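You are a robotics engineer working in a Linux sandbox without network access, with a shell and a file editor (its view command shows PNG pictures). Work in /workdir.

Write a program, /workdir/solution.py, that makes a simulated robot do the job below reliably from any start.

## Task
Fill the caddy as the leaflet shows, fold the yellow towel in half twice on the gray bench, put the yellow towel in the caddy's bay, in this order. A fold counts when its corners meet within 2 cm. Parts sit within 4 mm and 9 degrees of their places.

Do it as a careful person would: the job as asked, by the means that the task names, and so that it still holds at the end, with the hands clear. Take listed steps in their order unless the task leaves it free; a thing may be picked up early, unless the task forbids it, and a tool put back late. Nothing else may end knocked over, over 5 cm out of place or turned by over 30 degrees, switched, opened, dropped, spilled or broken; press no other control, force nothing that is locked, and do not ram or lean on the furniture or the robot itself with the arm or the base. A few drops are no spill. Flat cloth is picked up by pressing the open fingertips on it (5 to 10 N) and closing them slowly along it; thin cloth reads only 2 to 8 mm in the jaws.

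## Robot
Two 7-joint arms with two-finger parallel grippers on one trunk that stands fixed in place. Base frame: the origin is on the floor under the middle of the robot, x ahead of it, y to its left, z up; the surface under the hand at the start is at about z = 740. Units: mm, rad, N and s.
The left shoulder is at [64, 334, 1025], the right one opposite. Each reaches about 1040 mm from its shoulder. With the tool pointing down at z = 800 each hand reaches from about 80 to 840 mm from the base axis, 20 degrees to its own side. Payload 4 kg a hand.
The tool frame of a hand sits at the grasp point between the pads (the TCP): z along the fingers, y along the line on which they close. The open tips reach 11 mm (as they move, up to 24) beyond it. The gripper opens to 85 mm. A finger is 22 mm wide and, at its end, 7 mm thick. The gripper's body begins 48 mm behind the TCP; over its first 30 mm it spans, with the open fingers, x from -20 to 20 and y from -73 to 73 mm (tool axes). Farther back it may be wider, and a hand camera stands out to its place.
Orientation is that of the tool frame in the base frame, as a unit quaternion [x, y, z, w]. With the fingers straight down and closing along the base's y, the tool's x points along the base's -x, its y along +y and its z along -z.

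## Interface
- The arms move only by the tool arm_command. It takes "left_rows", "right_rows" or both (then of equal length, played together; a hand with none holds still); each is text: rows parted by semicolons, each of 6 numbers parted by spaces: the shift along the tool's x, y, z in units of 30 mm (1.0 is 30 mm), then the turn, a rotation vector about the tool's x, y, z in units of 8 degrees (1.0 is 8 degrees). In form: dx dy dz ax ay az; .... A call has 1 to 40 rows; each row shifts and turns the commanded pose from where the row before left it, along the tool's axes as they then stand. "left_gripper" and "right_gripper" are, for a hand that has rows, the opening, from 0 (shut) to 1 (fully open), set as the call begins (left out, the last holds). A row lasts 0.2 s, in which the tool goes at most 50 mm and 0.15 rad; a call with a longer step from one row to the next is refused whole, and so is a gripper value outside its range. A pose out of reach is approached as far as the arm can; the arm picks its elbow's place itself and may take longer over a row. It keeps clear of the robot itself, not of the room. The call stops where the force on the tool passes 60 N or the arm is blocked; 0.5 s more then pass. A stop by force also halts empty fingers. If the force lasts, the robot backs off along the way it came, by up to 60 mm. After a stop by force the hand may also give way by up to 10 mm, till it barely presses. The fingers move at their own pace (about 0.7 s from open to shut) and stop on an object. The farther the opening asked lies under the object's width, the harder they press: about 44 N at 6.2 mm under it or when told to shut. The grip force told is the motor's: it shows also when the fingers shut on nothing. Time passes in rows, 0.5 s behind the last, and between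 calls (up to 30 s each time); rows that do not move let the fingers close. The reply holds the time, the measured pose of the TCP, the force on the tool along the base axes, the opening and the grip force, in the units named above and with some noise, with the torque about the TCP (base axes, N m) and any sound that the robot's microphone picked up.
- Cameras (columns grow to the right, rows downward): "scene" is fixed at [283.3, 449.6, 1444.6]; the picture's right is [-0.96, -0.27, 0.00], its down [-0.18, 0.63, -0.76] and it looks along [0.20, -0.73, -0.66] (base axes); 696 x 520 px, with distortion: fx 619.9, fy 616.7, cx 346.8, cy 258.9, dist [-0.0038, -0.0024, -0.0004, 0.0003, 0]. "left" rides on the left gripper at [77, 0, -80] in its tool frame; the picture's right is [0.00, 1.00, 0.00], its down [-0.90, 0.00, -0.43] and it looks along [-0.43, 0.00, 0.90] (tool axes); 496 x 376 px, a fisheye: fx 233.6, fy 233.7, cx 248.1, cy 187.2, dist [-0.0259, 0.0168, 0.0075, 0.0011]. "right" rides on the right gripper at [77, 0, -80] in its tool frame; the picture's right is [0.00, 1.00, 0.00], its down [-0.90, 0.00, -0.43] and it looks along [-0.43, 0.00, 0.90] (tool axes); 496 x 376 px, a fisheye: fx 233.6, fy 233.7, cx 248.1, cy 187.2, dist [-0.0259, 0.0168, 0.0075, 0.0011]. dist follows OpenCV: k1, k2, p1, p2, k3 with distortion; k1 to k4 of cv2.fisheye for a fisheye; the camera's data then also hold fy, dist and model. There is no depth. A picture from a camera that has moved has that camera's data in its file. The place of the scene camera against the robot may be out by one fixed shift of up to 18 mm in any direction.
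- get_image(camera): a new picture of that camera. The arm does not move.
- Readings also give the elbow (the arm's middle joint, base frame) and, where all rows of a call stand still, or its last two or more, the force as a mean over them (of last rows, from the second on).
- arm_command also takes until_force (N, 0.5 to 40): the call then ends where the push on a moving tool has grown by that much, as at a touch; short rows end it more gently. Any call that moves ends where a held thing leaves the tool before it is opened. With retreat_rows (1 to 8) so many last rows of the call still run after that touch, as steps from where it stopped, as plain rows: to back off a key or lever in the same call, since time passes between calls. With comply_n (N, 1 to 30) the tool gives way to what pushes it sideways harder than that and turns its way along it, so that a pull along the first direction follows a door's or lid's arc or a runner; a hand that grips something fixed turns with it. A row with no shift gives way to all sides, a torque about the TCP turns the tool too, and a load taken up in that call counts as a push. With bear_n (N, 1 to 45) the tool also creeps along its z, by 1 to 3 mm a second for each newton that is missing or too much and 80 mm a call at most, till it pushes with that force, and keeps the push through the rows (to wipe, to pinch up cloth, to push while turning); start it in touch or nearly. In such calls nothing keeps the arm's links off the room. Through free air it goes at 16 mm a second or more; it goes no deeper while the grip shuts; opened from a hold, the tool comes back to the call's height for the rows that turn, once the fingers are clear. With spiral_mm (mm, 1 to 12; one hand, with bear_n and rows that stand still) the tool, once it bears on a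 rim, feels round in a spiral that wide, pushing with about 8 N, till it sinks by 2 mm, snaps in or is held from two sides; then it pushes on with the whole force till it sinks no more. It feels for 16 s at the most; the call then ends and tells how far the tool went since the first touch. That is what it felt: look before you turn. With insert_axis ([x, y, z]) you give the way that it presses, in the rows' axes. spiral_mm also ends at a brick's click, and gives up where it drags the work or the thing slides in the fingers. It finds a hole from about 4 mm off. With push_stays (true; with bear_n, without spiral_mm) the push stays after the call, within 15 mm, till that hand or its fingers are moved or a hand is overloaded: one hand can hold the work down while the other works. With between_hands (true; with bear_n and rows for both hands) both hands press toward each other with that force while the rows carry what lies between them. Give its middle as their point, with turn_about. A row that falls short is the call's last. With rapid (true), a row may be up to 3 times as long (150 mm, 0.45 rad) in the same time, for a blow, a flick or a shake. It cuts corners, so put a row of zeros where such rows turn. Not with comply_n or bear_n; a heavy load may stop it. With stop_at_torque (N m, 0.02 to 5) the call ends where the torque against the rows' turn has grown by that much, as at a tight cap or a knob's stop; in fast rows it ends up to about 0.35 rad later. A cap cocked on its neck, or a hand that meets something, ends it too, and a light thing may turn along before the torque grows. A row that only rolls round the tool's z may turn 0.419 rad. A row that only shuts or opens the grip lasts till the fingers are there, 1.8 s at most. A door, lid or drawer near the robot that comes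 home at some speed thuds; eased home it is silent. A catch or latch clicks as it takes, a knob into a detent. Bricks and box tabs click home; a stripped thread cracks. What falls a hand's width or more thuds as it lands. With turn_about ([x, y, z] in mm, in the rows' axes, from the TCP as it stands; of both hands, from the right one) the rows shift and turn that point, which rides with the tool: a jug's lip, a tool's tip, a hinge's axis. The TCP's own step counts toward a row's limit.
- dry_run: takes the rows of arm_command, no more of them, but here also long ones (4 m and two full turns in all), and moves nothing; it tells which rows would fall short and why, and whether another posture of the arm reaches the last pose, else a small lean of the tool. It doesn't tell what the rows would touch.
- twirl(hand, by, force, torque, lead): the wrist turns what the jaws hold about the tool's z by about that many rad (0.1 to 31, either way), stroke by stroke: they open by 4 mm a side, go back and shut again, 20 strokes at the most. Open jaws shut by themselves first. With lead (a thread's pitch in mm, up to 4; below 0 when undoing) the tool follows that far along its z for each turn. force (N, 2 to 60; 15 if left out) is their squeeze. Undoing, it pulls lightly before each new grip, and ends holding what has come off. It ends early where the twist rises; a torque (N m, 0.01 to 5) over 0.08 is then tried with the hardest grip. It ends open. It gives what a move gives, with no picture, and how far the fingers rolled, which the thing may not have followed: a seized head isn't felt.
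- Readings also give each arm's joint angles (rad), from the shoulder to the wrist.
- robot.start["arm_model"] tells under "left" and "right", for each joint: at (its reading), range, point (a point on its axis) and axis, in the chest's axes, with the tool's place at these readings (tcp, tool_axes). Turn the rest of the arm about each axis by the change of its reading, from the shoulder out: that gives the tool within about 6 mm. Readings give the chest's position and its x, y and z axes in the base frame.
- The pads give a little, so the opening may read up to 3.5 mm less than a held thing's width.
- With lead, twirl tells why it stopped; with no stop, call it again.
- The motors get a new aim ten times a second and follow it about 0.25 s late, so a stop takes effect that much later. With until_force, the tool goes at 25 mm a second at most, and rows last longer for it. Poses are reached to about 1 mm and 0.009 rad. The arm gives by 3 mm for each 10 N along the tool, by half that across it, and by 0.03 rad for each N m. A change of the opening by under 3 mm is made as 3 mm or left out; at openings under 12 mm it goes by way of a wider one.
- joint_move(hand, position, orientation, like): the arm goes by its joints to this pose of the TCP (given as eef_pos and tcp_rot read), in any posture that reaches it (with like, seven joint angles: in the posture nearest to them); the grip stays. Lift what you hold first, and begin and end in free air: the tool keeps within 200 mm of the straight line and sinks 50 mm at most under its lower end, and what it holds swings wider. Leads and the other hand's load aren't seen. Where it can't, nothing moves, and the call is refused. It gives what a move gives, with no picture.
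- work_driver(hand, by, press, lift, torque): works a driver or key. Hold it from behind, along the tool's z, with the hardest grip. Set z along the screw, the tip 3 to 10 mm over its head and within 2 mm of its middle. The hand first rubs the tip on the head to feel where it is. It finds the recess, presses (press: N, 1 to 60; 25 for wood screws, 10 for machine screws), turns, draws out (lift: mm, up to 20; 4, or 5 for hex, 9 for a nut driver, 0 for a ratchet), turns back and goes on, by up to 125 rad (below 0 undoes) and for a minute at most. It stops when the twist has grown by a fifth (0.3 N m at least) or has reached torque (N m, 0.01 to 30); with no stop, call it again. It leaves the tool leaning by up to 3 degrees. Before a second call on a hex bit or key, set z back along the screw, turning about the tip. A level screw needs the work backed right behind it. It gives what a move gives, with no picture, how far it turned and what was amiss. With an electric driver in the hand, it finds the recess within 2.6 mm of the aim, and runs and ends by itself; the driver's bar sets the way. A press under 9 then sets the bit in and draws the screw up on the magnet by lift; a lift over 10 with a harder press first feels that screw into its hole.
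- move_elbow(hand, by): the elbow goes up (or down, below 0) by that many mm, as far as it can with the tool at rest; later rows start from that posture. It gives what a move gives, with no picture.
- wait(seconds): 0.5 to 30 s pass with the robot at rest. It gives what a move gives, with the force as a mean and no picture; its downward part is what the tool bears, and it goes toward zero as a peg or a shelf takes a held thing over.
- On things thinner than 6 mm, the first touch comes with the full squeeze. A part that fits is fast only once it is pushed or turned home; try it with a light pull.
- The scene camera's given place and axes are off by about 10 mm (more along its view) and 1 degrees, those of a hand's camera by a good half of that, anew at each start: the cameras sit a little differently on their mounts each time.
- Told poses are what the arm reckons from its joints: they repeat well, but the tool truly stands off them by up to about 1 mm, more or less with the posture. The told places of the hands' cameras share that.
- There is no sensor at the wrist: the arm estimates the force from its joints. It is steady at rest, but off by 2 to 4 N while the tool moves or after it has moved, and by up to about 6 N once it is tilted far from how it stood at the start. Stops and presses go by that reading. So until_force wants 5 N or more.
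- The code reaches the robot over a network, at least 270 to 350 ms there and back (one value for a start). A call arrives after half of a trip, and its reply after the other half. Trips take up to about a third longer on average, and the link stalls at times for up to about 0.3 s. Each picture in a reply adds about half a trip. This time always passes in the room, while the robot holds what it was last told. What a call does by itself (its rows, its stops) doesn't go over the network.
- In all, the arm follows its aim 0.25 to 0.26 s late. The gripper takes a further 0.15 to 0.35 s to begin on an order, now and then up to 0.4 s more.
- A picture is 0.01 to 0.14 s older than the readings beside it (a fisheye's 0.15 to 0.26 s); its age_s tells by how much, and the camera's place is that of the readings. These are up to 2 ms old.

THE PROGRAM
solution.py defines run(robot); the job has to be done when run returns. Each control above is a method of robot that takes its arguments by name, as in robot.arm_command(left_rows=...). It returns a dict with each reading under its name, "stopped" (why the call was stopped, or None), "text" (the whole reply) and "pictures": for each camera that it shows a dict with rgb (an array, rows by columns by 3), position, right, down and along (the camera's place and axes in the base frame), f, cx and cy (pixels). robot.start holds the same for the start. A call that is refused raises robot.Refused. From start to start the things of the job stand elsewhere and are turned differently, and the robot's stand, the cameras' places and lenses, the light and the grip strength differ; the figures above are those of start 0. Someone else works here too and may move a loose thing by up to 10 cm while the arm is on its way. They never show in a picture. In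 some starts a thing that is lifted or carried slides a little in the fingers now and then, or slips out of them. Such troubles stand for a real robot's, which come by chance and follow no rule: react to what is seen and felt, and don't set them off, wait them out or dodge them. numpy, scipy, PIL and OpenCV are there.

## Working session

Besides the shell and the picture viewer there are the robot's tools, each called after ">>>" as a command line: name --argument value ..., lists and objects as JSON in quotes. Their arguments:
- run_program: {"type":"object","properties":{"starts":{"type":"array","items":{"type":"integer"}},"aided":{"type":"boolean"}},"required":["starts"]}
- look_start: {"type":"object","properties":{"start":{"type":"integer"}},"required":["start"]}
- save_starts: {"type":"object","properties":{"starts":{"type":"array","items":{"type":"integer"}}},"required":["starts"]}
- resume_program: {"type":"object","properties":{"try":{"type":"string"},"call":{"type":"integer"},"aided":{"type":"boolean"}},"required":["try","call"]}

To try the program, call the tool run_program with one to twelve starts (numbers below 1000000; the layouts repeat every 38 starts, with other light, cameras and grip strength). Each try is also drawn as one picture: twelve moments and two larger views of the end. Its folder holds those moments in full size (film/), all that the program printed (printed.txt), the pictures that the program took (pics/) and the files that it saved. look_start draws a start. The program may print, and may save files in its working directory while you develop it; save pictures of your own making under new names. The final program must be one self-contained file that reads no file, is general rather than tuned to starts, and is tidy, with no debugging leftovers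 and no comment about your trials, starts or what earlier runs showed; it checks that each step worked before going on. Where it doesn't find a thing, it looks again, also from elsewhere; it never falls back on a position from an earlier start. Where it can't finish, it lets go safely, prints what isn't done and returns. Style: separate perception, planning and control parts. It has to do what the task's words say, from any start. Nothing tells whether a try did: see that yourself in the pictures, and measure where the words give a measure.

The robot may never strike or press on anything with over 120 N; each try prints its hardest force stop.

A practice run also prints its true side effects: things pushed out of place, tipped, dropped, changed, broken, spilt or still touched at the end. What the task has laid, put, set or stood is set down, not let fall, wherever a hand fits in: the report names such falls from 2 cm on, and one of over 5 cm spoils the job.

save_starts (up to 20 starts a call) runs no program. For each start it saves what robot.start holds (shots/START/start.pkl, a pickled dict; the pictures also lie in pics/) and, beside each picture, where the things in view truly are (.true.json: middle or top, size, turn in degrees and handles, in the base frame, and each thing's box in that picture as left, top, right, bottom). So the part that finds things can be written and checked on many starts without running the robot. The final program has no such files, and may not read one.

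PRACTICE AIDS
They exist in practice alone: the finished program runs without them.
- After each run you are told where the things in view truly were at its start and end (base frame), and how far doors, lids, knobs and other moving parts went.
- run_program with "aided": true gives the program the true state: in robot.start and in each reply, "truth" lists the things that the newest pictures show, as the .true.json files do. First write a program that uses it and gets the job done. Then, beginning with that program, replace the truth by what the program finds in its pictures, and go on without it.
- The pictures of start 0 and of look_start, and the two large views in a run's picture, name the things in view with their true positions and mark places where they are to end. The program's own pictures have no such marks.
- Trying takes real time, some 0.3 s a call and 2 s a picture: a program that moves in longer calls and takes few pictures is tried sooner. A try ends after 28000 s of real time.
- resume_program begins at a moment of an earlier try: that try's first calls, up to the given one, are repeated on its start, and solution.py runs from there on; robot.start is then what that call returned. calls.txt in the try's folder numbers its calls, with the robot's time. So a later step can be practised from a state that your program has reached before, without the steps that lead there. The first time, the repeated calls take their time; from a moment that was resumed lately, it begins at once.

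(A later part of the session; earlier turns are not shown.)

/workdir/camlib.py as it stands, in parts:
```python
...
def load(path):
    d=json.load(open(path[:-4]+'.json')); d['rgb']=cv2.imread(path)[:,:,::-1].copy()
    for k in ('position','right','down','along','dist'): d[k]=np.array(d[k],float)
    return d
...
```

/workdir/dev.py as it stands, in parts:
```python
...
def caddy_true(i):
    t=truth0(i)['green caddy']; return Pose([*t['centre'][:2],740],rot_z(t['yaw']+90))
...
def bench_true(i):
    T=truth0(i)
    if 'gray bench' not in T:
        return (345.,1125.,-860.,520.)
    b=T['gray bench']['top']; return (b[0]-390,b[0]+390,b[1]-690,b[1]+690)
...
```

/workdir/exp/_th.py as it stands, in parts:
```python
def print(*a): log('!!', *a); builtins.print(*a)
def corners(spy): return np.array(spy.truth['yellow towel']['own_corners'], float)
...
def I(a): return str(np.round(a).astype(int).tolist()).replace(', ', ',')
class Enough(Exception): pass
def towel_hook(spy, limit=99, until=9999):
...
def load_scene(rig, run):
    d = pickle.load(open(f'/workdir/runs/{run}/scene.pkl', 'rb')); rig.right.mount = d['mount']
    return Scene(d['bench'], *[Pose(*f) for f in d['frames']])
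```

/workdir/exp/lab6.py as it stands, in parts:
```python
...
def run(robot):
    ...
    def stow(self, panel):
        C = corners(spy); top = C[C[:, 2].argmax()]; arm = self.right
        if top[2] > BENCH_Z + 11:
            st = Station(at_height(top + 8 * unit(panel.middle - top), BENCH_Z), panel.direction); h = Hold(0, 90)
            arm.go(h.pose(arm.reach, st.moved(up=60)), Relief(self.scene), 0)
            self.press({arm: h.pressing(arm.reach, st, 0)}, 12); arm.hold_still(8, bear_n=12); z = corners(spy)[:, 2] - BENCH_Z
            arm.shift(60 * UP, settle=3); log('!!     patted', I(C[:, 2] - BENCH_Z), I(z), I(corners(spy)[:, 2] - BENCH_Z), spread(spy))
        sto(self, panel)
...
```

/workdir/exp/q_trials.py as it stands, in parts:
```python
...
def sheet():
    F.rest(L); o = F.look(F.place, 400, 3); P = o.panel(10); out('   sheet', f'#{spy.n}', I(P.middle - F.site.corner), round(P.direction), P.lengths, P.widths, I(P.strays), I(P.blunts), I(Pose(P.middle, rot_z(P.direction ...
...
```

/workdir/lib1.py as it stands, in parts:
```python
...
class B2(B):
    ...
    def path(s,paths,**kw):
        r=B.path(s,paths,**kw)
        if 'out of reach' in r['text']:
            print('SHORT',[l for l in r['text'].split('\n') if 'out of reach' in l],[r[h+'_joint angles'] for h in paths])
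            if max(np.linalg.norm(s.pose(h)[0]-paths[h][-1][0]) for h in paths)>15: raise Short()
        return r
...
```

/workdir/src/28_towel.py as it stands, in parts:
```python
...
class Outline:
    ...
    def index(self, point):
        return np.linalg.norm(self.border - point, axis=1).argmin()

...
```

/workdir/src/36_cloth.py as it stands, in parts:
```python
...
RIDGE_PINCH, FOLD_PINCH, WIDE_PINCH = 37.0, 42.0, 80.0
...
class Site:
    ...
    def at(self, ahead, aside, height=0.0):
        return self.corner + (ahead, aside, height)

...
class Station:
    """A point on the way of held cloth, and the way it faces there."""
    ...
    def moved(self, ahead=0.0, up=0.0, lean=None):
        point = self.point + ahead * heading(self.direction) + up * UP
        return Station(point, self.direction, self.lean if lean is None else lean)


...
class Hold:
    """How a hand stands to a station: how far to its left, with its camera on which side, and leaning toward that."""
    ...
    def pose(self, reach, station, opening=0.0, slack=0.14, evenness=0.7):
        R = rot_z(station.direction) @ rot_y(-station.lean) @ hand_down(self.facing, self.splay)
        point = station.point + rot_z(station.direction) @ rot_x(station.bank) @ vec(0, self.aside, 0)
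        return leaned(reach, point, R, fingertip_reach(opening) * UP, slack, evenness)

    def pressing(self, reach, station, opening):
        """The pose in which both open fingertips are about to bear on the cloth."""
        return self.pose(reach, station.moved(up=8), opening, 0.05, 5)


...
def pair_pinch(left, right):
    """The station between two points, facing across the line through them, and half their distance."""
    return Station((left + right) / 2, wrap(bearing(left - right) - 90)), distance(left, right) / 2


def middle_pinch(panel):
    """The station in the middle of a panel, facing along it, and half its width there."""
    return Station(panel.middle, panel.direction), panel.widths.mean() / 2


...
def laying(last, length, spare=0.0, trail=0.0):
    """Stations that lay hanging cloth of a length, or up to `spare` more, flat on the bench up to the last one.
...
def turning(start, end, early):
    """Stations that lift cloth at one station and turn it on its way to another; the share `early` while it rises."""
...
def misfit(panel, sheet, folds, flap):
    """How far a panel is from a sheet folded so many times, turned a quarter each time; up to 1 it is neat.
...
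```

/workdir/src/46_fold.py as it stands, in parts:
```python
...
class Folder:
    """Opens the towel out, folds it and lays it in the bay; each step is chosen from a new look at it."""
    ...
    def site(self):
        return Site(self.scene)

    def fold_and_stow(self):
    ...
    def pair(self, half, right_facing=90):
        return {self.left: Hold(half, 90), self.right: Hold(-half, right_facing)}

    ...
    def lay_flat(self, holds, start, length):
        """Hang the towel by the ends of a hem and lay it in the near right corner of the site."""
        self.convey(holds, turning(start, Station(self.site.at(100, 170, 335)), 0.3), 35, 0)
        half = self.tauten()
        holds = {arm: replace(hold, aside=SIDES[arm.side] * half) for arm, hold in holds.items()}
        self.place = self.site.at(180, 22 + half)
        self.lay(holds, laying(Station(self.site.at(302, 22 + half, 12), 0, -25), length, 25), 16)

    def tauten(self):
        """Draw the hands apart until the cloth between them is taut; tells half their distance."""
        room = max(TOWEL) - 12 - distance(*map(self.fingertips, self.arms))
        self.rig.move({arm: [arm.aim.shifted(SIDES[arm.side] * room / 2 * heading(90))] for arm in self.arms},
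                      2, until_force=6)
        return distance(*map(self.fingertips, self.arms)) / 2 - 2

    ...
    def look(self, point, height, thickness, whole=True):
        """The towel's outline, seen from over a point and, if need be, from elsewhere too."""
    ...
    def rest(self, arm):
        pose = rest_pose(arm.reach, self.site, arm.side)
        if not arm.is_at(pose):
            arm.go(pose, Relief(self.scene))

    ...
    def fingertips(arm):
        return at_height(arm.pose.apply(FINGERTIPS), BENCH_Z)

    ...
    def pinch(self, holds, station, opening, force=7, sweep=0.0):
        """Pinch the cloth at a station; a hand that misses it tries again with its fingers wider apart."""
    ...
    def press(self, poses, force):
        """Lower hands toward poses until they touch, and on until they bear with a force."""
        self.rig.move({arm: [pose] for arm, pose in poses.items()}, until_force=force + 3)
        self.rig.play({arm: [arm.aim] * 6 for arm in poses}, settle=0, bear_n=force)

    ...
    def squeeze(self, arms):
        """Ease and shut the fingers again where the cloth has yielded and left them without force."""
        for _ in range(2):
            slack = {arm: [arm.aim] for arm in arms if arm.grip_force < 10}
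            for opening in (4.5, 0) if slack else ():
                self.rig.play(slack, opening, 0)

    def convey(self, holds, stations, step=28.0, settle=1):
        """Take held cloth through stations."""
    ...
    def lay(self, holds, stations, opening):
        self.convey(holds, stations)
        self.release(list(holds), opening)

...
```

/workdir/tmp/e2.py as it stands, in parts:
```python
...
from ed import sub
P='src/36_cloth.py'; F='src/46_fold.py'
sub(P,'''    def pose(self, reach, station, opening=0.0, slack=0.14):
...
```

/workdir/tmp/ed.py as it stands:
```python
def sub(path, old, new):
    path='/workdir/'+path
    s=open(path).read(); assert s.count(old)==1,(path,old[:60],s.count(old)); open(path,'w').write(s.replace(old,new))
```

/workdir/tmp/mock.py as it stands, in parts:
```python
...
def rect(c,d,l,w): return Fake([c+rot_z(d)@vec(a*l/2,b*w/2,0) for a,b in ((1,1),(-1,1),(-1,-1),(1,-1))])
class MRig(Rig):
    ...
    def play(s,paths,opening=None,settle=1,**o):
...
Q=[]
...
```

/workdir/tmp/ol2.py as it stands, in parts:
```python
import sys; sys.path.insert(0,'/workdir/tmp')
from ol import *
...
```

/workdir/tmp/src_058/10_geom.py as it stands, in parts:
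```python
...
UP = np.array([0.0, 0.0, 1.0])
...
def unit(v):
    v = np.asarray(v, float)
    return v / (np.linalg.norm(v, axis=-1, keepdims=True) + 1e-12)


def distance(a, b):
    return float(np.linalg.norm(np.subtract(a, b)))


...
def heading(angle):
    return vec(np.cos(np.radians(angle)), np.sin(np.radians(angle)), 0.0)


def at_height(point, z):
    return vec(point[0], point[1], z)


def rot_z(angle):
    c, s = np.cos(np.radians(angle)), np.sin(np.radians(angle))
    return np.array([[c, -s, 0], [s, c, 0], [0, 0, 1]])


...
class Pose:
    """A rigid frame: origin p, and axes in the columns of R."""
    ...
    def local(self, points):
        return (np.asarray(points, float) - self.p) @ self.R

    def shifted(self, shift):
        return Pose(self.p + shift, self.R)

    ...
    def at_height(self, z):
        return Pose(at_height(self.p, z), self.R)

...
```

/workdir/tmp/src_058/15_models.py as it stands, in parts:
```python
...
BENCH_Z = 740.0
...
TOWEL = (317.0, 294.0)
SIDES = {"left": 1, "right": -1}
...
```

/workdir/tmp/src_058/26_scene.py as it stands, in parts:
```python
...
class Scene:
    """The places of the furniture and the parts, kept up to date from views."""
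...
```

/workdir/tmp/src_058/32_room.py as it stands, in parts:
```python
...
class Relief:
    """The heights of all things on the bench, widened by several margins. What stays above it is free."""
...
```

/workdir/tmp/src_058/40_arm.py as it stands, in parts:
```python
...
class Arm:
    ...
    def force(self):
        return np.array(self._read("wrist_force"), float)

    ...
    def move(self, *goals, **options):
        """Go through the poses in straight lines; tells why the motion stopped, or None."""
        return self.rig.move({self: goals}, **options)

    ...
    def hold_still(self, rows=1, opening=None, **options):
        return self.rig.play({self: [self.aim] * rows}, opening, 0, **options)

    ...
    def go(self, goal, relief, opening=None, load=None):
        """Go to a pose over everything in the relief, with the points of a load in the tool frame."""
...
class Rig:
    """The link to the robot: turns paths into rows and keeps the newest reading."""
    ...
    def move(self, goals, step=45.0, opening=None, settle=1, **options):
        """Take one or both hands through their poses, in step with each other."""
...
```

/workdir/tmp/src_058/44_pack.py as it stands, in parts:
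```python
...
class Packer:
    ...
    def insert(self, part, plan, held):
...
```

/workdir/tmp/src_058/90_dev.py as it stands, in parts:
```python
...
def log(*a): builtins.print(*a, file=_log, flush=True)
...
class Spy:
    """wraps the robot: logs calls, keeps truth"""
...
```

```bash
cd /workdir; ls runs | awk -F_ '{print $1}' | uniq -c | tr '\n' ' '; for r in runs/0[2-5]*; do f=$r/log.txt; [ -f $f ] || continue; if grep -q "fold_strip\|f2 \|fold2\|FOLD2" $f; then echo "== $r"; awk '/STEP fold_strip/{p=1} p&&/^!!/{print} p&&/_gripper/&&!/bear_n/&&!q{q=1; print substr($0,length($0)-50)} /STEP/&&!/fold_strip/{p=0;q=0}' $f | cut -c1-190 | head -12; fi; done 2>/dev/null | head -120
```

```text
      1 003       3 004       3 005       3 006       3 007       4 008       1 009       1 010      12 011       1 012       1 013       1 014       4 015       2 016       4 017       1 018       1 019       1 020       1 021       1 022       1 023       1 024       1 025       1 026       1 027       1 028       1 029       1 030       1 031       1 032       1 033       1 034       4 035       4 036       4 037       4 038       1 039       1 040       1 041       1 042       1 043       1 044       4 045       4 046       4 047       4 048       1 049       1 050       1 051       1 052       1 053       4 054       1 055       4 056       4 057       4 058       1 059       1 060       4 061 == runs/026_start7
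== runs/027_start7
== runs/028_start7
== runs/030_start7
== runs/031_start7
== runs/032_start7
== runs/041_start8
!! STEP fold_strip #15 t502.5
[ 0.1  0.9 -0.3  1.3 -1.5] {'right_gripper': 0.82} 
!!   pinch l w4.0 at[183,160] corner 124 r w3.6 at[228,68] corner 167
!!   panel#30 f2 [607,-13] 1 L [171.3 158.2] W [148.1 143.9] stray [9,10,6,6] blunt [3,12,2,9] C [[-75,72,14],[-88,57,9],[-79,69,3],[-56,74,1]] [37]
!! STEP stow #30 t548.6
== runs/042_start7
!! STEP fold_strip #30 t274.2
[ 0.1  1.1 -0.2  1.2 -1.5] {'right_gripper': 0.82} 
!!   pinch l w4.0 at[169,177] corner 114 r w4.0 at[228,67] corner 160
!!   panel#43 f2 [502,63] -1 L [154.2 144.1] W [153.2 162.2] stray [10,9,4,4] blunt [1,15,2,5] C [[-53,83,1],[-66,67,14],[-67,64,4],[-58,74,16]] [24]
!! FAILED 
== runs/043_start8
!! STEP fold_strip #17 t506.7
[ 0.1  0.9 -0.3  1.3 -1.5] {'right_gripper': 0.82} 
!!   pinch l w4.4 at[182,164] corner 123 r w4.0 at[232,67] corner 175
!!   panel#30 f2 [552,43] 1 L [156.2 160.1] W [145.3 144.5] stray [3,7,7,3] blunt [4,3,10,2] C [[-79,66,14],[-76,70,9],[-76,72,4],[-66,73,1]] [20]
!! STEP stow #30 t546.3
== runs/046_start29
!! STEP fold_strip #94 t235.1
[ 0.2  1.2 -0.3  1.1 -1.3] {'right_gripper': 0.82} 
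!!   pinch l w11.3 at[170,178] corner 103 r w3.5 at[232,66] corner 160
!!   panel#111 f2 m0.98 [565,-86] 1 L [162.5 147.1] W [158.8 157.4] stray [14,14,4,3] blunt [2,17,5,6] C [[-84,61,5],[-65,67,12],[-64,81,1],[-68,78,13]] [29]
!! STEP stow #111 t281.0
== runs/047_start13
!! STEP fold_strip #181 t463.3
[ 0.1  1.2 -0.2  1.1 -1.6] {'right_gripper': 0.82} 
!!   pinch l w4.1 at[168,175] corner 102 r w6.5 at[228,65] corner 166
!!   panel#202 f2 m1.71 [430,141] -2 L [179. 133.] W [160.8 152.5] stray [22,21,9,3] blunt [3,28,2,3] C [[-62,76,23],[-52,75,9],[-93,48,1],[-58,67,5]] [50]
!! STEP stow #202 t519.2
== runs/047_start22
!! STEP fold_strip #184 t468.7
[ 0.1  1.3 -0.2  1.  -1.5] {'right_gripper': 0.82} 
!!   pinch l w4.8 at[169,168] corner 120 r w3.3 at[229,66] corner 171
!!   panel#198 f2 m0.37 [448,53] 0 L [158.8 155.6] W [147.2 145.2] stray [4,4,3,1] blunt [3,7,1,1] C [[-71,68,21],[-80,65,7],[-76,69,6],[-61,56,1]] [25]
!! STEP stow #198 t510.6
== runs/047_start29
!! STEP fold_strip #179 t435.6
[ 0.1  1.3 -0.3  1.1 -1.3] {'right_gripper': 0.82} 
!!   pinch l w3.5 at[168,176] corner 113 r w3.2 at[229,64] corner 182
!!   panel#193 f2 m0.91 [508,13] -2 L [161.6 147.1] W [154.5 157.9] stray [10,10,4,4] blunt [2,12,3,6] C [[-60,83,1],[-62,79,11],[-83,69,1],[-65,78,2]] [27]
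!! STEP stow #193 t477.2
== runs/048_start10
!! STEP fold_strip #243 t569.8
!!   variant 85
q[ 0.1  0.8 -0.2  1.3 -1.5] {'right_gripper': 1.0} 
!!   pinch l w11.3 at[165,177] corner 107 r w4.8 at[225,64] corner 173
!!     pinched#252 w11.3/4.8 [[-108,76,1],[113,83,2],[112,82,1],[-107,72,1]]
!!     hang#254 w10.8/4.4 [[-10,74,50],[4,72,26],[-13,72,26],[-5,69,51]]
!!     laid#256 w10.8/4.4 [[-105,74,11],[-107,76,9],[-120,69,18],[-102,68,8]]
!!     dragged#257 w10.8/4.4 [[-105,75,12],[-107,77,10],[-119,71,20],[-102,70,9]]
!!     released#260 w16.1/15.6 [[-114,79,11],[-118,81,10],[-132,74,17],[-113,73,9]]
!!   panel#266 f2 m1.49 [585,83] 2 L [160.4 140.2] W [160.9 154.9] stray [3,3,6,7] blunt [4,4,5,8] C [[-57,77,11],[-61,79,10],[-75,73,17],[-56,71,9]] [21]
!! STEP stow #266 t623.7
== runs/048_start20
!! STEP fold_strip #105 t251.2
!!   variant 55
[ 0.2  1.4 -0.3  1.  -1.5] {'right_gripper': 0.65} 
!!   pinch l w10.0 at[177,174] corner 122 r w3.2 at[231,61] corner 186
!!     pinched#114 w10.0/3.2 [[131,81,5],[-124,77,2],[-121,79,3],[134,71,3]]
!!     hang#116 w9.6/2.8 [[13,27,1],[-32,-45,1],[1,73,50],[10,70,30]]
!!     laid#118 w9.6/3.2 [[-129,13,1],[-171,-24,1],[-119,78,3],[-127,77,3]]
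!!     dragged#119 w9.6/3.2 [[-136,11,1],[-172,-24,1],[-120,79,2],[-131,75,4]]
!!     released#122 w15.6/16.4 [[-154,13,1],[-190,-22,1],[-135,83,2],[-148,78,4]]
!!   panel#128 f2 m2.24 [450,36] 12 L [165.3 160.3] W [176.8 163.7] stray [18,22,18,18] blunt [23,0,31,5] C [[-65,33,1],[-108,6,1],[-32,97,2],[-45,95,4]] [119]
!! STEP open_out #128 t305.2
== runs/048_start21
!! STEP fold_strip #173 t442.4
!!   variant 70
[ 0.1  0.5 -0.2  1.4 -1.7] {'right_gripper': 0.82} 
!!   pinch l w3.5 at[175,172] corner 122 r w3.8 at[230,69] corner 180
!!     pinched#179 w3.5/3.8 [[122,75,9],[130,69,6],[-121,74,1],[-125,76,3]]
!!     hang#181 w3.5/3.8 [[18,77,44],[9,57,26],[-11,74,46],[-16,77,49]]
!!     laid#183 w3.5/3.8 [[-115,79,1],[-141,58,3],[-125,74,4],[-125,77,5]]
!!     dragged#184 w3.8/3.8 [[-118,78,1],[-143,57,4],[-126,72,5],[-126,75,6]]
!!     released#187 w16.1/16.1 [[-128,80,2],[-153,59,3],[-136,75,5],[-137,77,6]]
!!   panel#193 f2 m1.17 [578,182] 1 L [169.  155.9] W [145.  149.3] stray [13,13,2,3] blunt [2,16,1,5] C [[-66,75,2],[-91,55,3],[-74,71,5],[-75,73,6]] [33]
!! STEP stow #193 t492.1
== runs/048_start33
!! STEP fold_strip #160 t377.9
!!   variant 85
q[ 0.   1.4 -0.2  1.  -1.5] {'right_gripper': 1.0} 
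!!   pinch l w4.4 at[168,167] corner 105 r w3.1 at[223,62] corner 156
!!     pinched#166 w4.4/3.1 [[124,55,6],[121,80,7],[-119,71,4],[-104,57,16]]
!!     hang#168 w4.4/3.1 [[14,57,35],[6,73,34],[-6,63,37],[-15,58,60]]
!!     laid#170 w4.4/3.1 [[-116,52,1],[-122,71,1],[-125,62,8],[-105,57,19]]
!!     dragged#171 w4.4/3.1 [[-119,50,1],[-125,68,1],[-127,60,8],[-106,56,19]]
!!     released#174 w16.3/16.0 [[-137,53,1],[-143,71,1],[-145,63,8],[-124,58,19]]
!!   panel#180 f2 m1.31 [474,42] 6 L [157.2 153.1] W [142.6 153.8] stray [14,5,5,13] blunt [16,6,3,2] C [[-71,58,1],[-75,76,1],[-78,69,8],[-58,62,19]] [29]
!! STEP open_out #180 t423.3
!! STEP fold_strip #269 t640.1
== runs/054_start39
!! STEP fold_strip #142 t354.7
[ 0.3  1.4 -0.4  1.1 -1.4] {'right_gripper': 0.49} 
!!   pinch l w2.3 at[172,169] corner 129 r w4.9 at[228,67] corner 173
!!     pinched#155 w2.3/4.9 [[-139,46,1],[130,56,1],[126,84,7],[-128,79,13]]
!!     hang#157 w2.3/4.9 [[39,-22,1],[42,-30,4],[17,80,38],[-29,84,45]]
!!   look#165 area 0.30 cut 0 flaws [165,164] C [[23,75,1],[25,66,14],[74,184,2],[76,185,7]]
!! STEP open_out #165 t415.9
== runs/054_start42
!! STEP fold_strip #97 t238.2
[ 0.2  1.3 -0.3  1.1 -1.5] {'right_gripper': 0.49} 
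!!   pinch l w2.3 at[175,171] corner 128 r w3.1 at[231,67] corner 185
!!     pinched#108 w2.3/3.1 [[-151,72,1],[135,85,1],[130,88,1],[-127,76,3]]
!!     hang#110 w2.3/3.1 [[-4,-1,1],[25,4,1],[12,83,35],[-4,69,46]]
!!   panel#118 f2 m3.97 [418,92] 10 L [182.7 144.8] W [171.  153.5] stray [20,22,15,15] blunt [14,24,14,2] C [[-103,37,1],[-67,2,1],[-42,94,1],[-50,81,1]] [95]
!! STEP open_out #118 t290.7
== runs/054_start46
!! STEP fold_strip #90 t223.2
[-0.1  0.9 -0.1  1.3 -1.5] {'right_gripper': 0.49} 
!!   pinch l w3.6 at[177,169] corner 132 r w3.2 at[231,64] corner 193
!!     pinched#98 w3.6/3.2 [[131,87,7],[-129,85,4],[-131,87,1],[130,84,1]]
!!     hang#100 w3.2/3.2 [[17,82,37],[-19,87,44],[-2,80,33],[1,83,35]]
!!   panel#108 f2 m0.24 [540,46] 1 L [148.8 149.2] W [154.4 154.4] stray [2,1,3,1] blunt [1,3,1,2] C [[-61,82,1],[-72,77,8],[-75,80,2],[-66,79,1]] [14]
```

```bash
cd /workdir; grep -n "bear_n\|force=" exp/t[0-9]*.py exp/lab[1-4].py exp/q*.py | grep -o "\(bear_n\|force\)=[0-9.]*" | sort | uniq -c; python3 - <<'E'
import sys; sys.path.insert(0,'/workdir/tmp')
from ed import sub
p='src/46_fold.py'
sub(p,'''        half = self.tauten()
''','''        half = self.tauten(max(TOWEL) - 12)
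''')
sub(p,'''    def tauten(self):
        """Draw the hands apart until the cloth between them is taut; tells half their distance."""
        room = max(TOWEL) - 12 - distance(*map(self.fingertips, self.arms))
        self.rig.move({arm: [arm.aim.shifted(SIDES[arm.side] * room / 2 * heading(90))] for arm in self.arms},
                      2, until_force=6)
''','''    def tauten(self, span):
        """Draw the hands apart, to a span at most, until the cloth between them is taut; tells half their distance."""
        across = self.fingertips(self.left) - self.fingertips(self.right)
        shift = (span * unit(across) - across) / 2
        self.rig.move({arm: [arm.aim.shifted(SIDES[arm.side] * shift)] for arm in self.arms}, 2, until_force=6)
''')
E
cat > exp/lab7.py <<'E'
LIMIT = 590
SCENES = {69: '061_start69', 67: '061_start67', 58: '061_start58', 46: '058_start46'}
VARIANTS = [dict(F=20, inset=26), dict(F=12, inset=26, pre=20), dict(F=30, inset=26), dict(F=12, inset=55)]
def run(robot):
    spy = Spy(robot); rig = Rig(spy)
    def reset(self):
        o = self.look(self.place, 330, 5); p = o.panel(28)
        edge, half = pair_pinch(p.corners[3], p.corners[2])
        holds = self.pair(half - 14)
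        self.pinch(holds, edge.moved(-11, lean=-2), FOLD_PINCH)
        w = [a.width for a in self.arms]
        length = self.sheet[0] / 2 - 10
        stations = laying(Station(self.site.at(228, 68, 8), -62, -30), length, trail=25)
        self.convey(holds, turning(edge, stations[0], 0), settle=0)
        h = self.tauten(self.sheet[1] - 28)
        self.lay(self.pair(h), stations, 16)
        self.rest(self.left)
        log('!!   RESET', w, round(half), round(h))
        return self.look(at_height(stations[-1].moved(-length / 2).point, BENCH_Z), 330, 5).panel(28)
    def pat(self, panel):
        C = corners(spy); top = C[C[:, 2].argmax()]; arm = self.right; zs = [I(C[:, 2] - BENCH_Z)]
        if top[2] < BENCH_Z + 8: return
        st = Station(at_height(top + 8 * unit(panel.middle - top), BENCH_Z), panel.direction); h = Hold(0, 90)
        arm.go(h.pose(arm.reach, st.moved(up=40)), Relief(self.scene), 0)
        for rows in (3, 39):
            self.press({arm: h.pressing(arm.reach, st, 0)}, 12); arm.hold_still(rows, bear_n=12)
            arm.shift(35 * UP, settle=2); zs.append(I(corners(spy)[:, 2] - BENCH_Z))
        log('!!   patted', *zs); arm.shift(50 * UP, settle=0)
    def trial(self, panel, c, n, v):
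        cell = self.sheet[1] / n; F = Pose(panel.middle, rot_z(panel.direction)); L = F.local(corners(spy))
        near, far = L[:, 0] < 0, L[:, 0] > 0
        x = 0 if 2 * c == n else L[near, 0].mean() + c * cell if 2 * c < n else L[far, 0].mean() - (n - c) * cell
        start, half = middle_pinch(panel); start = start.moved(x); op = FOLD_PINCH
        holds = {self.left: Hold(half - v['inset'], 90, -2.5 if v['inset'] < 40 else -8), self.right: Hold(9 - half, -90, -8 if v['inset'] < 40 else -12)}
        first = 80 if 'pre' in v else op
        for arm in (self.right, self.left):
            goal = holds[arm].pose(arm.reach, start.moved(up=45), first)
            if distance(arm.pose.p, goal.p) > 170 or arm.pose.p[2] > 900: arm.go(goal, Relief(self.scene), first)
        def down(op, force):
            poses = {a: h.pressing(a.reach, start, op) for a, h in holds.items()}
            rig.move({a: [p.shifted(25 * UP), p] for a, p in poses.items()}, 20, op, 0)
            rig.play({a: [a.aim] * 7 for a in poses}, settle=0, bear_n=force)
        if 'pre' in v:
            down(80, v['F']); rig.play({a: [a.aim] for a in holds}, 80 - v['pre'], 0, bear_n=v['F'])
            rig.move({a: [a.aim.shifted(35 * UP)] for a in holds}, 20, settle=0); op = 38
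            log('!!       pre', [a.width for a in self.arms], I((F.local(corners(spy)) - L)[:, 0])); rig.play({a: [a.aim] for a in holds}, op, 0)
        down(op, v['F']); f0 = [a.force[2] for a in self.arms]
        rig.play({a: [a.aim] for a in holds}, 0, 0, bear_n=v['F']); w0 = [a.width for a in self.arms]
        rig.move({a: [a.aim.shifted(14 * UP)] for a in holds}, settle=0)
        self.squeeze(list(holds))
        D = F.local(corners(spy)) - L; diff = np.ptp(D[near, 0]) + np.ptp(D[far, 0])
        log(f'!!     TRIAL#{spy.n} c{c}/{n}', list(v.values()), 'F', I(f0), 'w', w0, [a.width for a in self.arms], 'near', I(D[near, 0]), 'far', I(D[far, 0]), 'off', I([np.ptp(L[near, 0]), np.ptp(L[far, 0])]), 'MISS' if diff > 14 or self.left.width < 2.9 else 'ok')
        ok = diff <= 14 and self.left.width >= 2.9
        rig.play({a: [a.aim] for a in holds}, 30, 0); rig.move({a: [a.aim.shifted(40 * UP)] for a in holds}, 20, settle=0)
        return ok
    def fold_strip(self, panel):
        n = 16 if self.sheet[1] < 305 else 18; k = list(SCENES).index(START); since = []
        for c in (8, 4, 12, 6, 10, 7, 11, 3, 9, 5, 13):
            if spy.last['time'] > LIMIT: raise Enough()
            if any(abs(c - s) < 4 for s in since) or -9 in since:
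                rig.move({a: [a.aim.shifted(40 * UP)] for a in self.arms}, settle=0); self.rest(self.left)
                panel = reset(self); since = []
                if misfit(panel, self.sheet, 1, 0) > 2.5: self.folds = 0; return
                if c in (6, 7): pat(self, panel)
            ok = trial(self, panel, c + (n - 16) // 2, n, VARIANTS[k % len(VARIANTS)]); k += 1
            since += [c] if ok else [-9]
        raise Enough()
    Folder.fold_strip = fold_strip
    towel_hook(spy, 30, LIMIT)
    try:
        scene = load_scene(rig, SCENES[START]); folder = Folder(rig, scene)
        folder.fold_and_stow()
    except (Trouble, Enough) as t: print('FAILED', t)
E
./build.sh _th lab7
cat > tmp/mock7.py <<'E'
import sys; sys.argv=['x','[]']
exec(open('/workdir/tmp/mock.py').read())
for i in (31,29,20,8,21):
    rig=MRig(pickle.load(open(f'shots/{i}/start.pkl','rb'))); be=bench_true(i); C=caddy_true(i)
    if i==21: be=(395,1175,-810,570)
    sc=Scene(be,C,Pose([500,-700,740]),Pose([be[0]+570,be[2]+690,740])); F=Folder(rig,sc); S=F.site
    c=Station(S.at(228,68),-62).moved(-63).point; p=rect(c,28,294,157).panel(28)
    rig.tag='look'; F.rest(F.left); Q[:]=[lambda:rect(c,28,294,157)]; F.look(c,330,5)
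    for x in (0,-92,92):
      for ins,a,b in ((26,-2.5,-8),(55,-8,-12)):
        rig.tag=f'{x}/{ins}'; st,half=middle_pinch(p); F.pinch({F.left:Hold(half-ins,90,a),F.right:Hold(9-half,-90,b)},st.moved(x),42)
    rig.tag='reset'; F.rest(F.left); Q[:]=[lambda:rect(c,28,294,157)]; F.look(c,330,5)
    edge,half=pair_pinch(p.corners[3],p.corners[2]); F.pinch(F.pair(half-14),edge.moved(-11,lean=-2),42)
    print(i,round(edge.direction),' '.join(f'{k} {v[0]:.2f}/{v[1]:.0f}/{v[2]:.0f}' for k,v in rig.stats.items()))
E
python3 tmp/mock7.py
```

```text
     13 bear_n=
      4 bear_n=10
      2 bear_n=7
      1 force=
      1 force=10
      1 force=7
2977 solution.py
TWICE run
31 -62 look 0.62/319/0 0/26 0.32/54/8 0/55 0.37/47/12 -92/26 0.12/48/8 -92/55 0.17/47/12 92/26 0.30/53/8 92/55 0.52/47/12 reset 0.65/85/2
29 -62 look 0.61/319/0 0/26 0.25/54/8 0/55 0.28/47/12 -92/26 0.08/48/8 -92/55 0.14/47/12 92/26 0.21/53/8 92/55 0.37/47/12 reset 0.07/85/2
20 -62 look 0.62/319/0 0/26 0.26/54/8 0/55 0.31/47/12 -92/26 0.06/48/8 -92/55 0.14/47/12 92/26 0.23/53/8 92/55 0.46/47/12 reset 0.59/85/2
8 -62 look 0.61/319/0 0/26 0.36/54/8 0/55 0.39/47/12 -92/26 0.21/48/8 -92/55 0.25/47/12 92/26 0.14/51/10 92/55 0.12/48/13 reset 0.10/74/9
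21 -62 look 0.25/319/0 0/26 0.01/54/8 0/55 0.04/47/12 -92/26 0.35/48/8 -92/55 0.56/47/12 92/26 0.01/49/25 92/55 0.14/53/22 reset 0.16/72/2
```

```bash
cd /workdir; ls; tail -5 solution.py; wc -l solution.py
```

```text
__pycache__
build.sh
camlib.py
dev.py
exp
kin.py
lg.sh
lib0.py
lib1.py
montage.py
pics
rs.sh
runs
sheet.py
shots
solution.py
src
start0
tab.py
tmp
top.py
vw.py
    towel_hook(spy, 30, LIMIT)
    try:
        scene = load_scene(rig, SCENES[START]); folder = Folder(rig, scene)
        folder.fold_and_stow()
    except (Trouble, Enough) as t: print('FAILED', t)
2977 solution.py
```

>>> run_program --starts '[69,67,58,46]' --aided true

```text
start 69: the program ran to its end; ended at 607 s after 246 calls; force stops 0; side effects: none; picture: runs/062_start69/film.png
truly, at the start (base frame, mm): green caddy middle [423.0, -220.0, 755.0], turned -80.0 degrees; bamboo rib middle [505.0, -544.0, 776.0], turned -86.0 degrees; blue rib middle [548.0, -541.0, 776.0], turned -86.0 degrees; red rib middle [462.0, -547.0, 776.0], turned -86.0 degrees; slip jar middle [479.0, -683.0, 758.0], turned 9.0 degrees; texture roller middle [716.0, -555.0, 773.0], turned -173.0 degrees; round stamp middle [541.0, -466.0, 775.0], turned -26.0 degrees; square stamp middle [198.0, -506.0, 766.0], turned -170.0 degrees; slip brush middle [269.0, -521.0, 819.0], turned -86.0 degrees; yellow towel middle [405.0, 1.0, 761.0], its own corners [[376.0, -7.0, 741.0], [318.0, 50.0, 767.0], [482.0, 25.0, 742.0], [468.0, -82.0, 741.0]], 24% lying open; gray bench top [585.0, -220.0, 740.0], turned -90.0 degrees; caddy's bay top [477.0, -211.0, 746.0], turned -80.0 degrees; drying board middle [407.0, -551.0, 754.0], turned -86.0 degrees
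truly, at the end (base frame, mm): green caddy middle [423.0, -220.0, 755.0], turned -80.0 degrees; bamboo rib middle [505.0, -544.0, 776.0], turned -86.0 degrees; blue rib middle [548.0, -541.0, 776.0], turned -86.0 degrees; red rib middle [462.0, -547.0, 776.0], turned -86.0 degrees; slip jar middle [479.0, -683.0, 758.0], turned 9.0 degrees; texture roller middle [716.0, -555.0, 773.0], turned -173.0 degrees; round stamp middle [541.0, -466.0, 775.0], turned -26.0 degrees; square stamp middle [198.0, -506.0, 766.0], turned -170.0 degrees; slip brush middle [269.0, -521.0, 819.0], turned -86.0 degrees; yellow towel middle [475.0, 85.0, 742.0], its own corners [[573.0, 217.0, 743.0], [332.0, 75.0, 746.0], [311.0, 80.0, 741.0], [563.0, 210.0, 758.0]], 52% lying open; gray bench top [585.0, -220.0, 740.0], turned -90.0 degrees; caddy's bay top [477.0, -211.0, 746.0], turned -80.0 degrees; throwing kit leaflet middle [776.0, -205.0, 873.0], turned -100.0 degrees
FAILED

start 67: the program ran to its end; ended at 610 s after 229 calls; force stops 0; side effects: none; picture: runs/062_start67/film.png
truly, at the start (base frame, mm): green caddy middle [567.0, -318.0, 755.0], turned -116.0 degrees; bamboo rib middle [645.0, -627.0, 776.0], turned -90.0 degrees; blue rib middle [688.0, -627.0, 776.0], turned -90.0 degrees; red rib middle [602.0, -628.0, 776.0], turned -90.0 degrees; slip jar middle [687.0, -754.0, 765.0], turned 57.0 degrees; texture roller middle [440.0, -809.0, 773.0], turned -88.0 degrees; round stamp middle [481.0, -757.0, 766.0], turned -131.0 degrees; square stamp middle [556.0, -750.0, 766.0], turned 15.0 degrees; slip brush middle [412.0, -589.0, 819.0], turned -90.0 degrees; yellow towel middle [582.0, -113.0, 758.0], its own corners [[531.0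, -104.0, 741.0], [510.0, -28.0, 764.0], [614.0, -115.0, 741.0], [567.0, -177.0, 742.0]], 24% lying open; gray bench top [735.0, -320.0, 740.0], turned -90.0 degrees; caddy's bay top [617.0, -342.0, 746.0], turned -116.0 degrees; drying board middle [547.0, -628.0, 754.0], turned -90.0 degrees
truly, at the end (base frame, mm): green caddy middle [568.0, -318.0, 755.0], turned -116.0 degrees; bamboo rib middle [645.0, -627.0, 776.0], turned -90.0 degrees; blue rib middle [688.0, -627.0, 776.0], turned -90.0 degrees; red rib middle [602.0, -628.0, 776.0], turned -90.0 degrees; slip jar middle [687.0, -754.0, 765.0], turned 57.0 degrees; texture roller middle [440.0, -809.0, 773.0], turned -88.0 degrees; round stamp middle [481.0, -757.0, 766.0], turned -131.0 degrees; square stamp middle [556.0, -750.0, 766.0], turned 15.0 degrees; slip brush middle [412.0, -589.0, 819.0], turned -90.0 degrees; yellow towel middle [555.0, 14.0, 745.0], its own corners [[636.0, 137.0, 742.0], [401.0, 10.0, 744.0], [405.0, 17.0, 744.0], [634.0, 135.0, 744.0]], 45% lying open; gray bench top [735.0, -320.0, 740.0], turned -90.0 degrees; caddy's bay top [617.0, -342.0, 746.0], turned -116.0 degrees; throwing kit leaflet middle [890.0, -308.0, 873.0], turned -89.0 degrees
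FAILED

start 58: the program ran to its end; ended at 613 s after 253 calls; force stops 0; side effects: none; picture: runs/062_start58/film.png
truly, at the start (base frame, mm): green caddy middle [454.0, -315.0, 755.0], turned -78.0 degrees; bamboo rib middle [493.0, -580.0, 776.0], turned -90.0 degrees; blue rib middle [536.0, -580.0, 776.0], turned -90.0 degrees; red rib middle [450.0, -580.0, 776.0], turned -90.0 degrees; slip jar middle [343.0, -708.0, 765.0], turned -147.0 degrees; texture roller middle [453.0, -701.0, 750.0], turned 0.0 degrees; round stamp middle [603.0, -609.0, 766.0], turned 127.0 degrees; square stamp middle [457.0, -757.0, 766.0], turned 46.0 degrees; slip brush middle [260.0, -540.0, 819.0], turned -90.0 degrees; yellow towel middle [486.0, -85.0, 759.0], its own corners [[446.0, -88.0, 741.0], [412.0, -11.0, 768.0], [545.0, -75.0, 741.0], [538.0, -183.0, 741.0]], 22% lying open; gray bench top [585.0, -270.0, 740.0], turned -90.0 degrees; caddy's bay top [507.0, -304.0, 746.0], turned -78.0 degrees; drying board middle [395.0, -580.0, 754.0], turned -90.0 degrees; throwing kit leaflet middle [781.0, -279.0, 873.0], turned -86.0 degrees
truly, at the end (base frame, mm): green caddy middle [454.0, -315.0, 755.0], turned -78.0 degrees; bamboo rib middle [493.0, -580.0, 776.0], turned -90.0 degrees; blue rib middle [536.0, -580.0, 776.0], turned -90.0 degrees; red rib middle [450.0, -580.0, 776.0], turned -90.0 degrees; slip jar middle [343.0, -708.0, 765.0], turned -147.0 degrees; texture roller middle [453.0, -701.0, 750.0], turned 0.0 degrees; round stamp middle [603.0, -609.0, 766.0], turned 127.0 degrees; square stamp middle [457.0, -757.0, 766.0], turned 46.0 degrees; slip brush middle [260.0, -540.0, 819.0], turned -90.0 degrees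; yellow towel middle [470.0, 100.0, 743.0], its own corners [[320.0, -48.0, 752.0], [595.0, -57.0, 757.0], [625.0, 243.0, 752.0], [347.0, 264.0, 741.0]], 93% lying open; gray bench top [585.0, -270.0, 740.0], turned -90.0 degrees; caddy's bay top [507.0, -304.0, 746.0], turned -78.0 degrees
FAILED

start 46: the program ran to its end; ended at 667 s after 252 calls; force stops 0; side effects: none; picture: runs/062_start46/film.png
truly, at the start (base frame, mm): green caddy middle [664.0, -323.0, 755.0], turned -96.0 degrees; bamboo rib middle [702.0, -582.0, 776.0], turned -95.0 degrees; blue rib middle [745.0, -586.0, 776.0], turned -95.0 degrees; red rib middle [659.0, -579.0, 776.0], turned -95.0 degrees; slip jar middle [617.0, -509.0, 774.0], turned -156.0 degrees; texture roller middle [545.0, -725.0, 773.0], turned 30.0 degrees; round stamp middle [440.0, -435.0, 766.0], turned -101.0 degrees; square stamp middle [445.0, -612.0, 775.0], turned -180.0 degrees; slip brush middle [473.0, -524.0, 819.0], turned -95.0 degrees; yellow towel middle [696.0, -34.0, 759.0], its own corners [[652.0, -42.0, 741.0], [618.0, 41.0, 757.0], [743.0, -54.0, 768.0], [746.0, -127.0, 741.0]], 24% lying open; gray bench top [785.0, -270.0, 740.0], turned -90.0 degrees; caddy's bay top [719.0, -329.0, 746.0], turned -96.0 degrees; drying board middle [604.0, -574.0, 754.0], turned -95.0 degrees
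truly, at the end (base frame, mm): green caddy middle [664.0, -323.0, 755.0], turned -96.0 degrees; bamboo rib middle [702.0, -582.0, 776.0], turned -95.0 degrees; blue rib middle [745.0, -586.0, 776.0], turned -95.0 degrees; red rib middle [659.0, -579.0, 776.0], turned -95.0 degrees; slip jar middle [617.0, -509.0, 774.0], turned -156.0 degrees; texture roller middle [545.0, -725.0, 773.0], turned 30.0 degrees; round stamp middle [440.0, -435.0, 766.0], turned -101.0 degrees; square stamp middle [445.0, -612.0, 775.0], turned -180.0 degrees; slip brush middle [473.0, -524.0, 819.0], turned -95.0 degrees; yellow towel middle [590.0, 45.0, 744.0], its own corners [[434.0, 45.0, 741.0], [677.0, 172.0, 741.0], [680.0, 173.0, 747.0], [440.0, 46.0, 743.0]], 47% lying open; gray bench top [785.0, -270.0, 740.0], turned -90.0 degrees; caddy's bay top [719.0, -329.0, 746.0], turned -96.0 degrees; throwing kit leaflet middle [956.0, -262.0, 873.0], turned -89.0 degrees
FAILED
```

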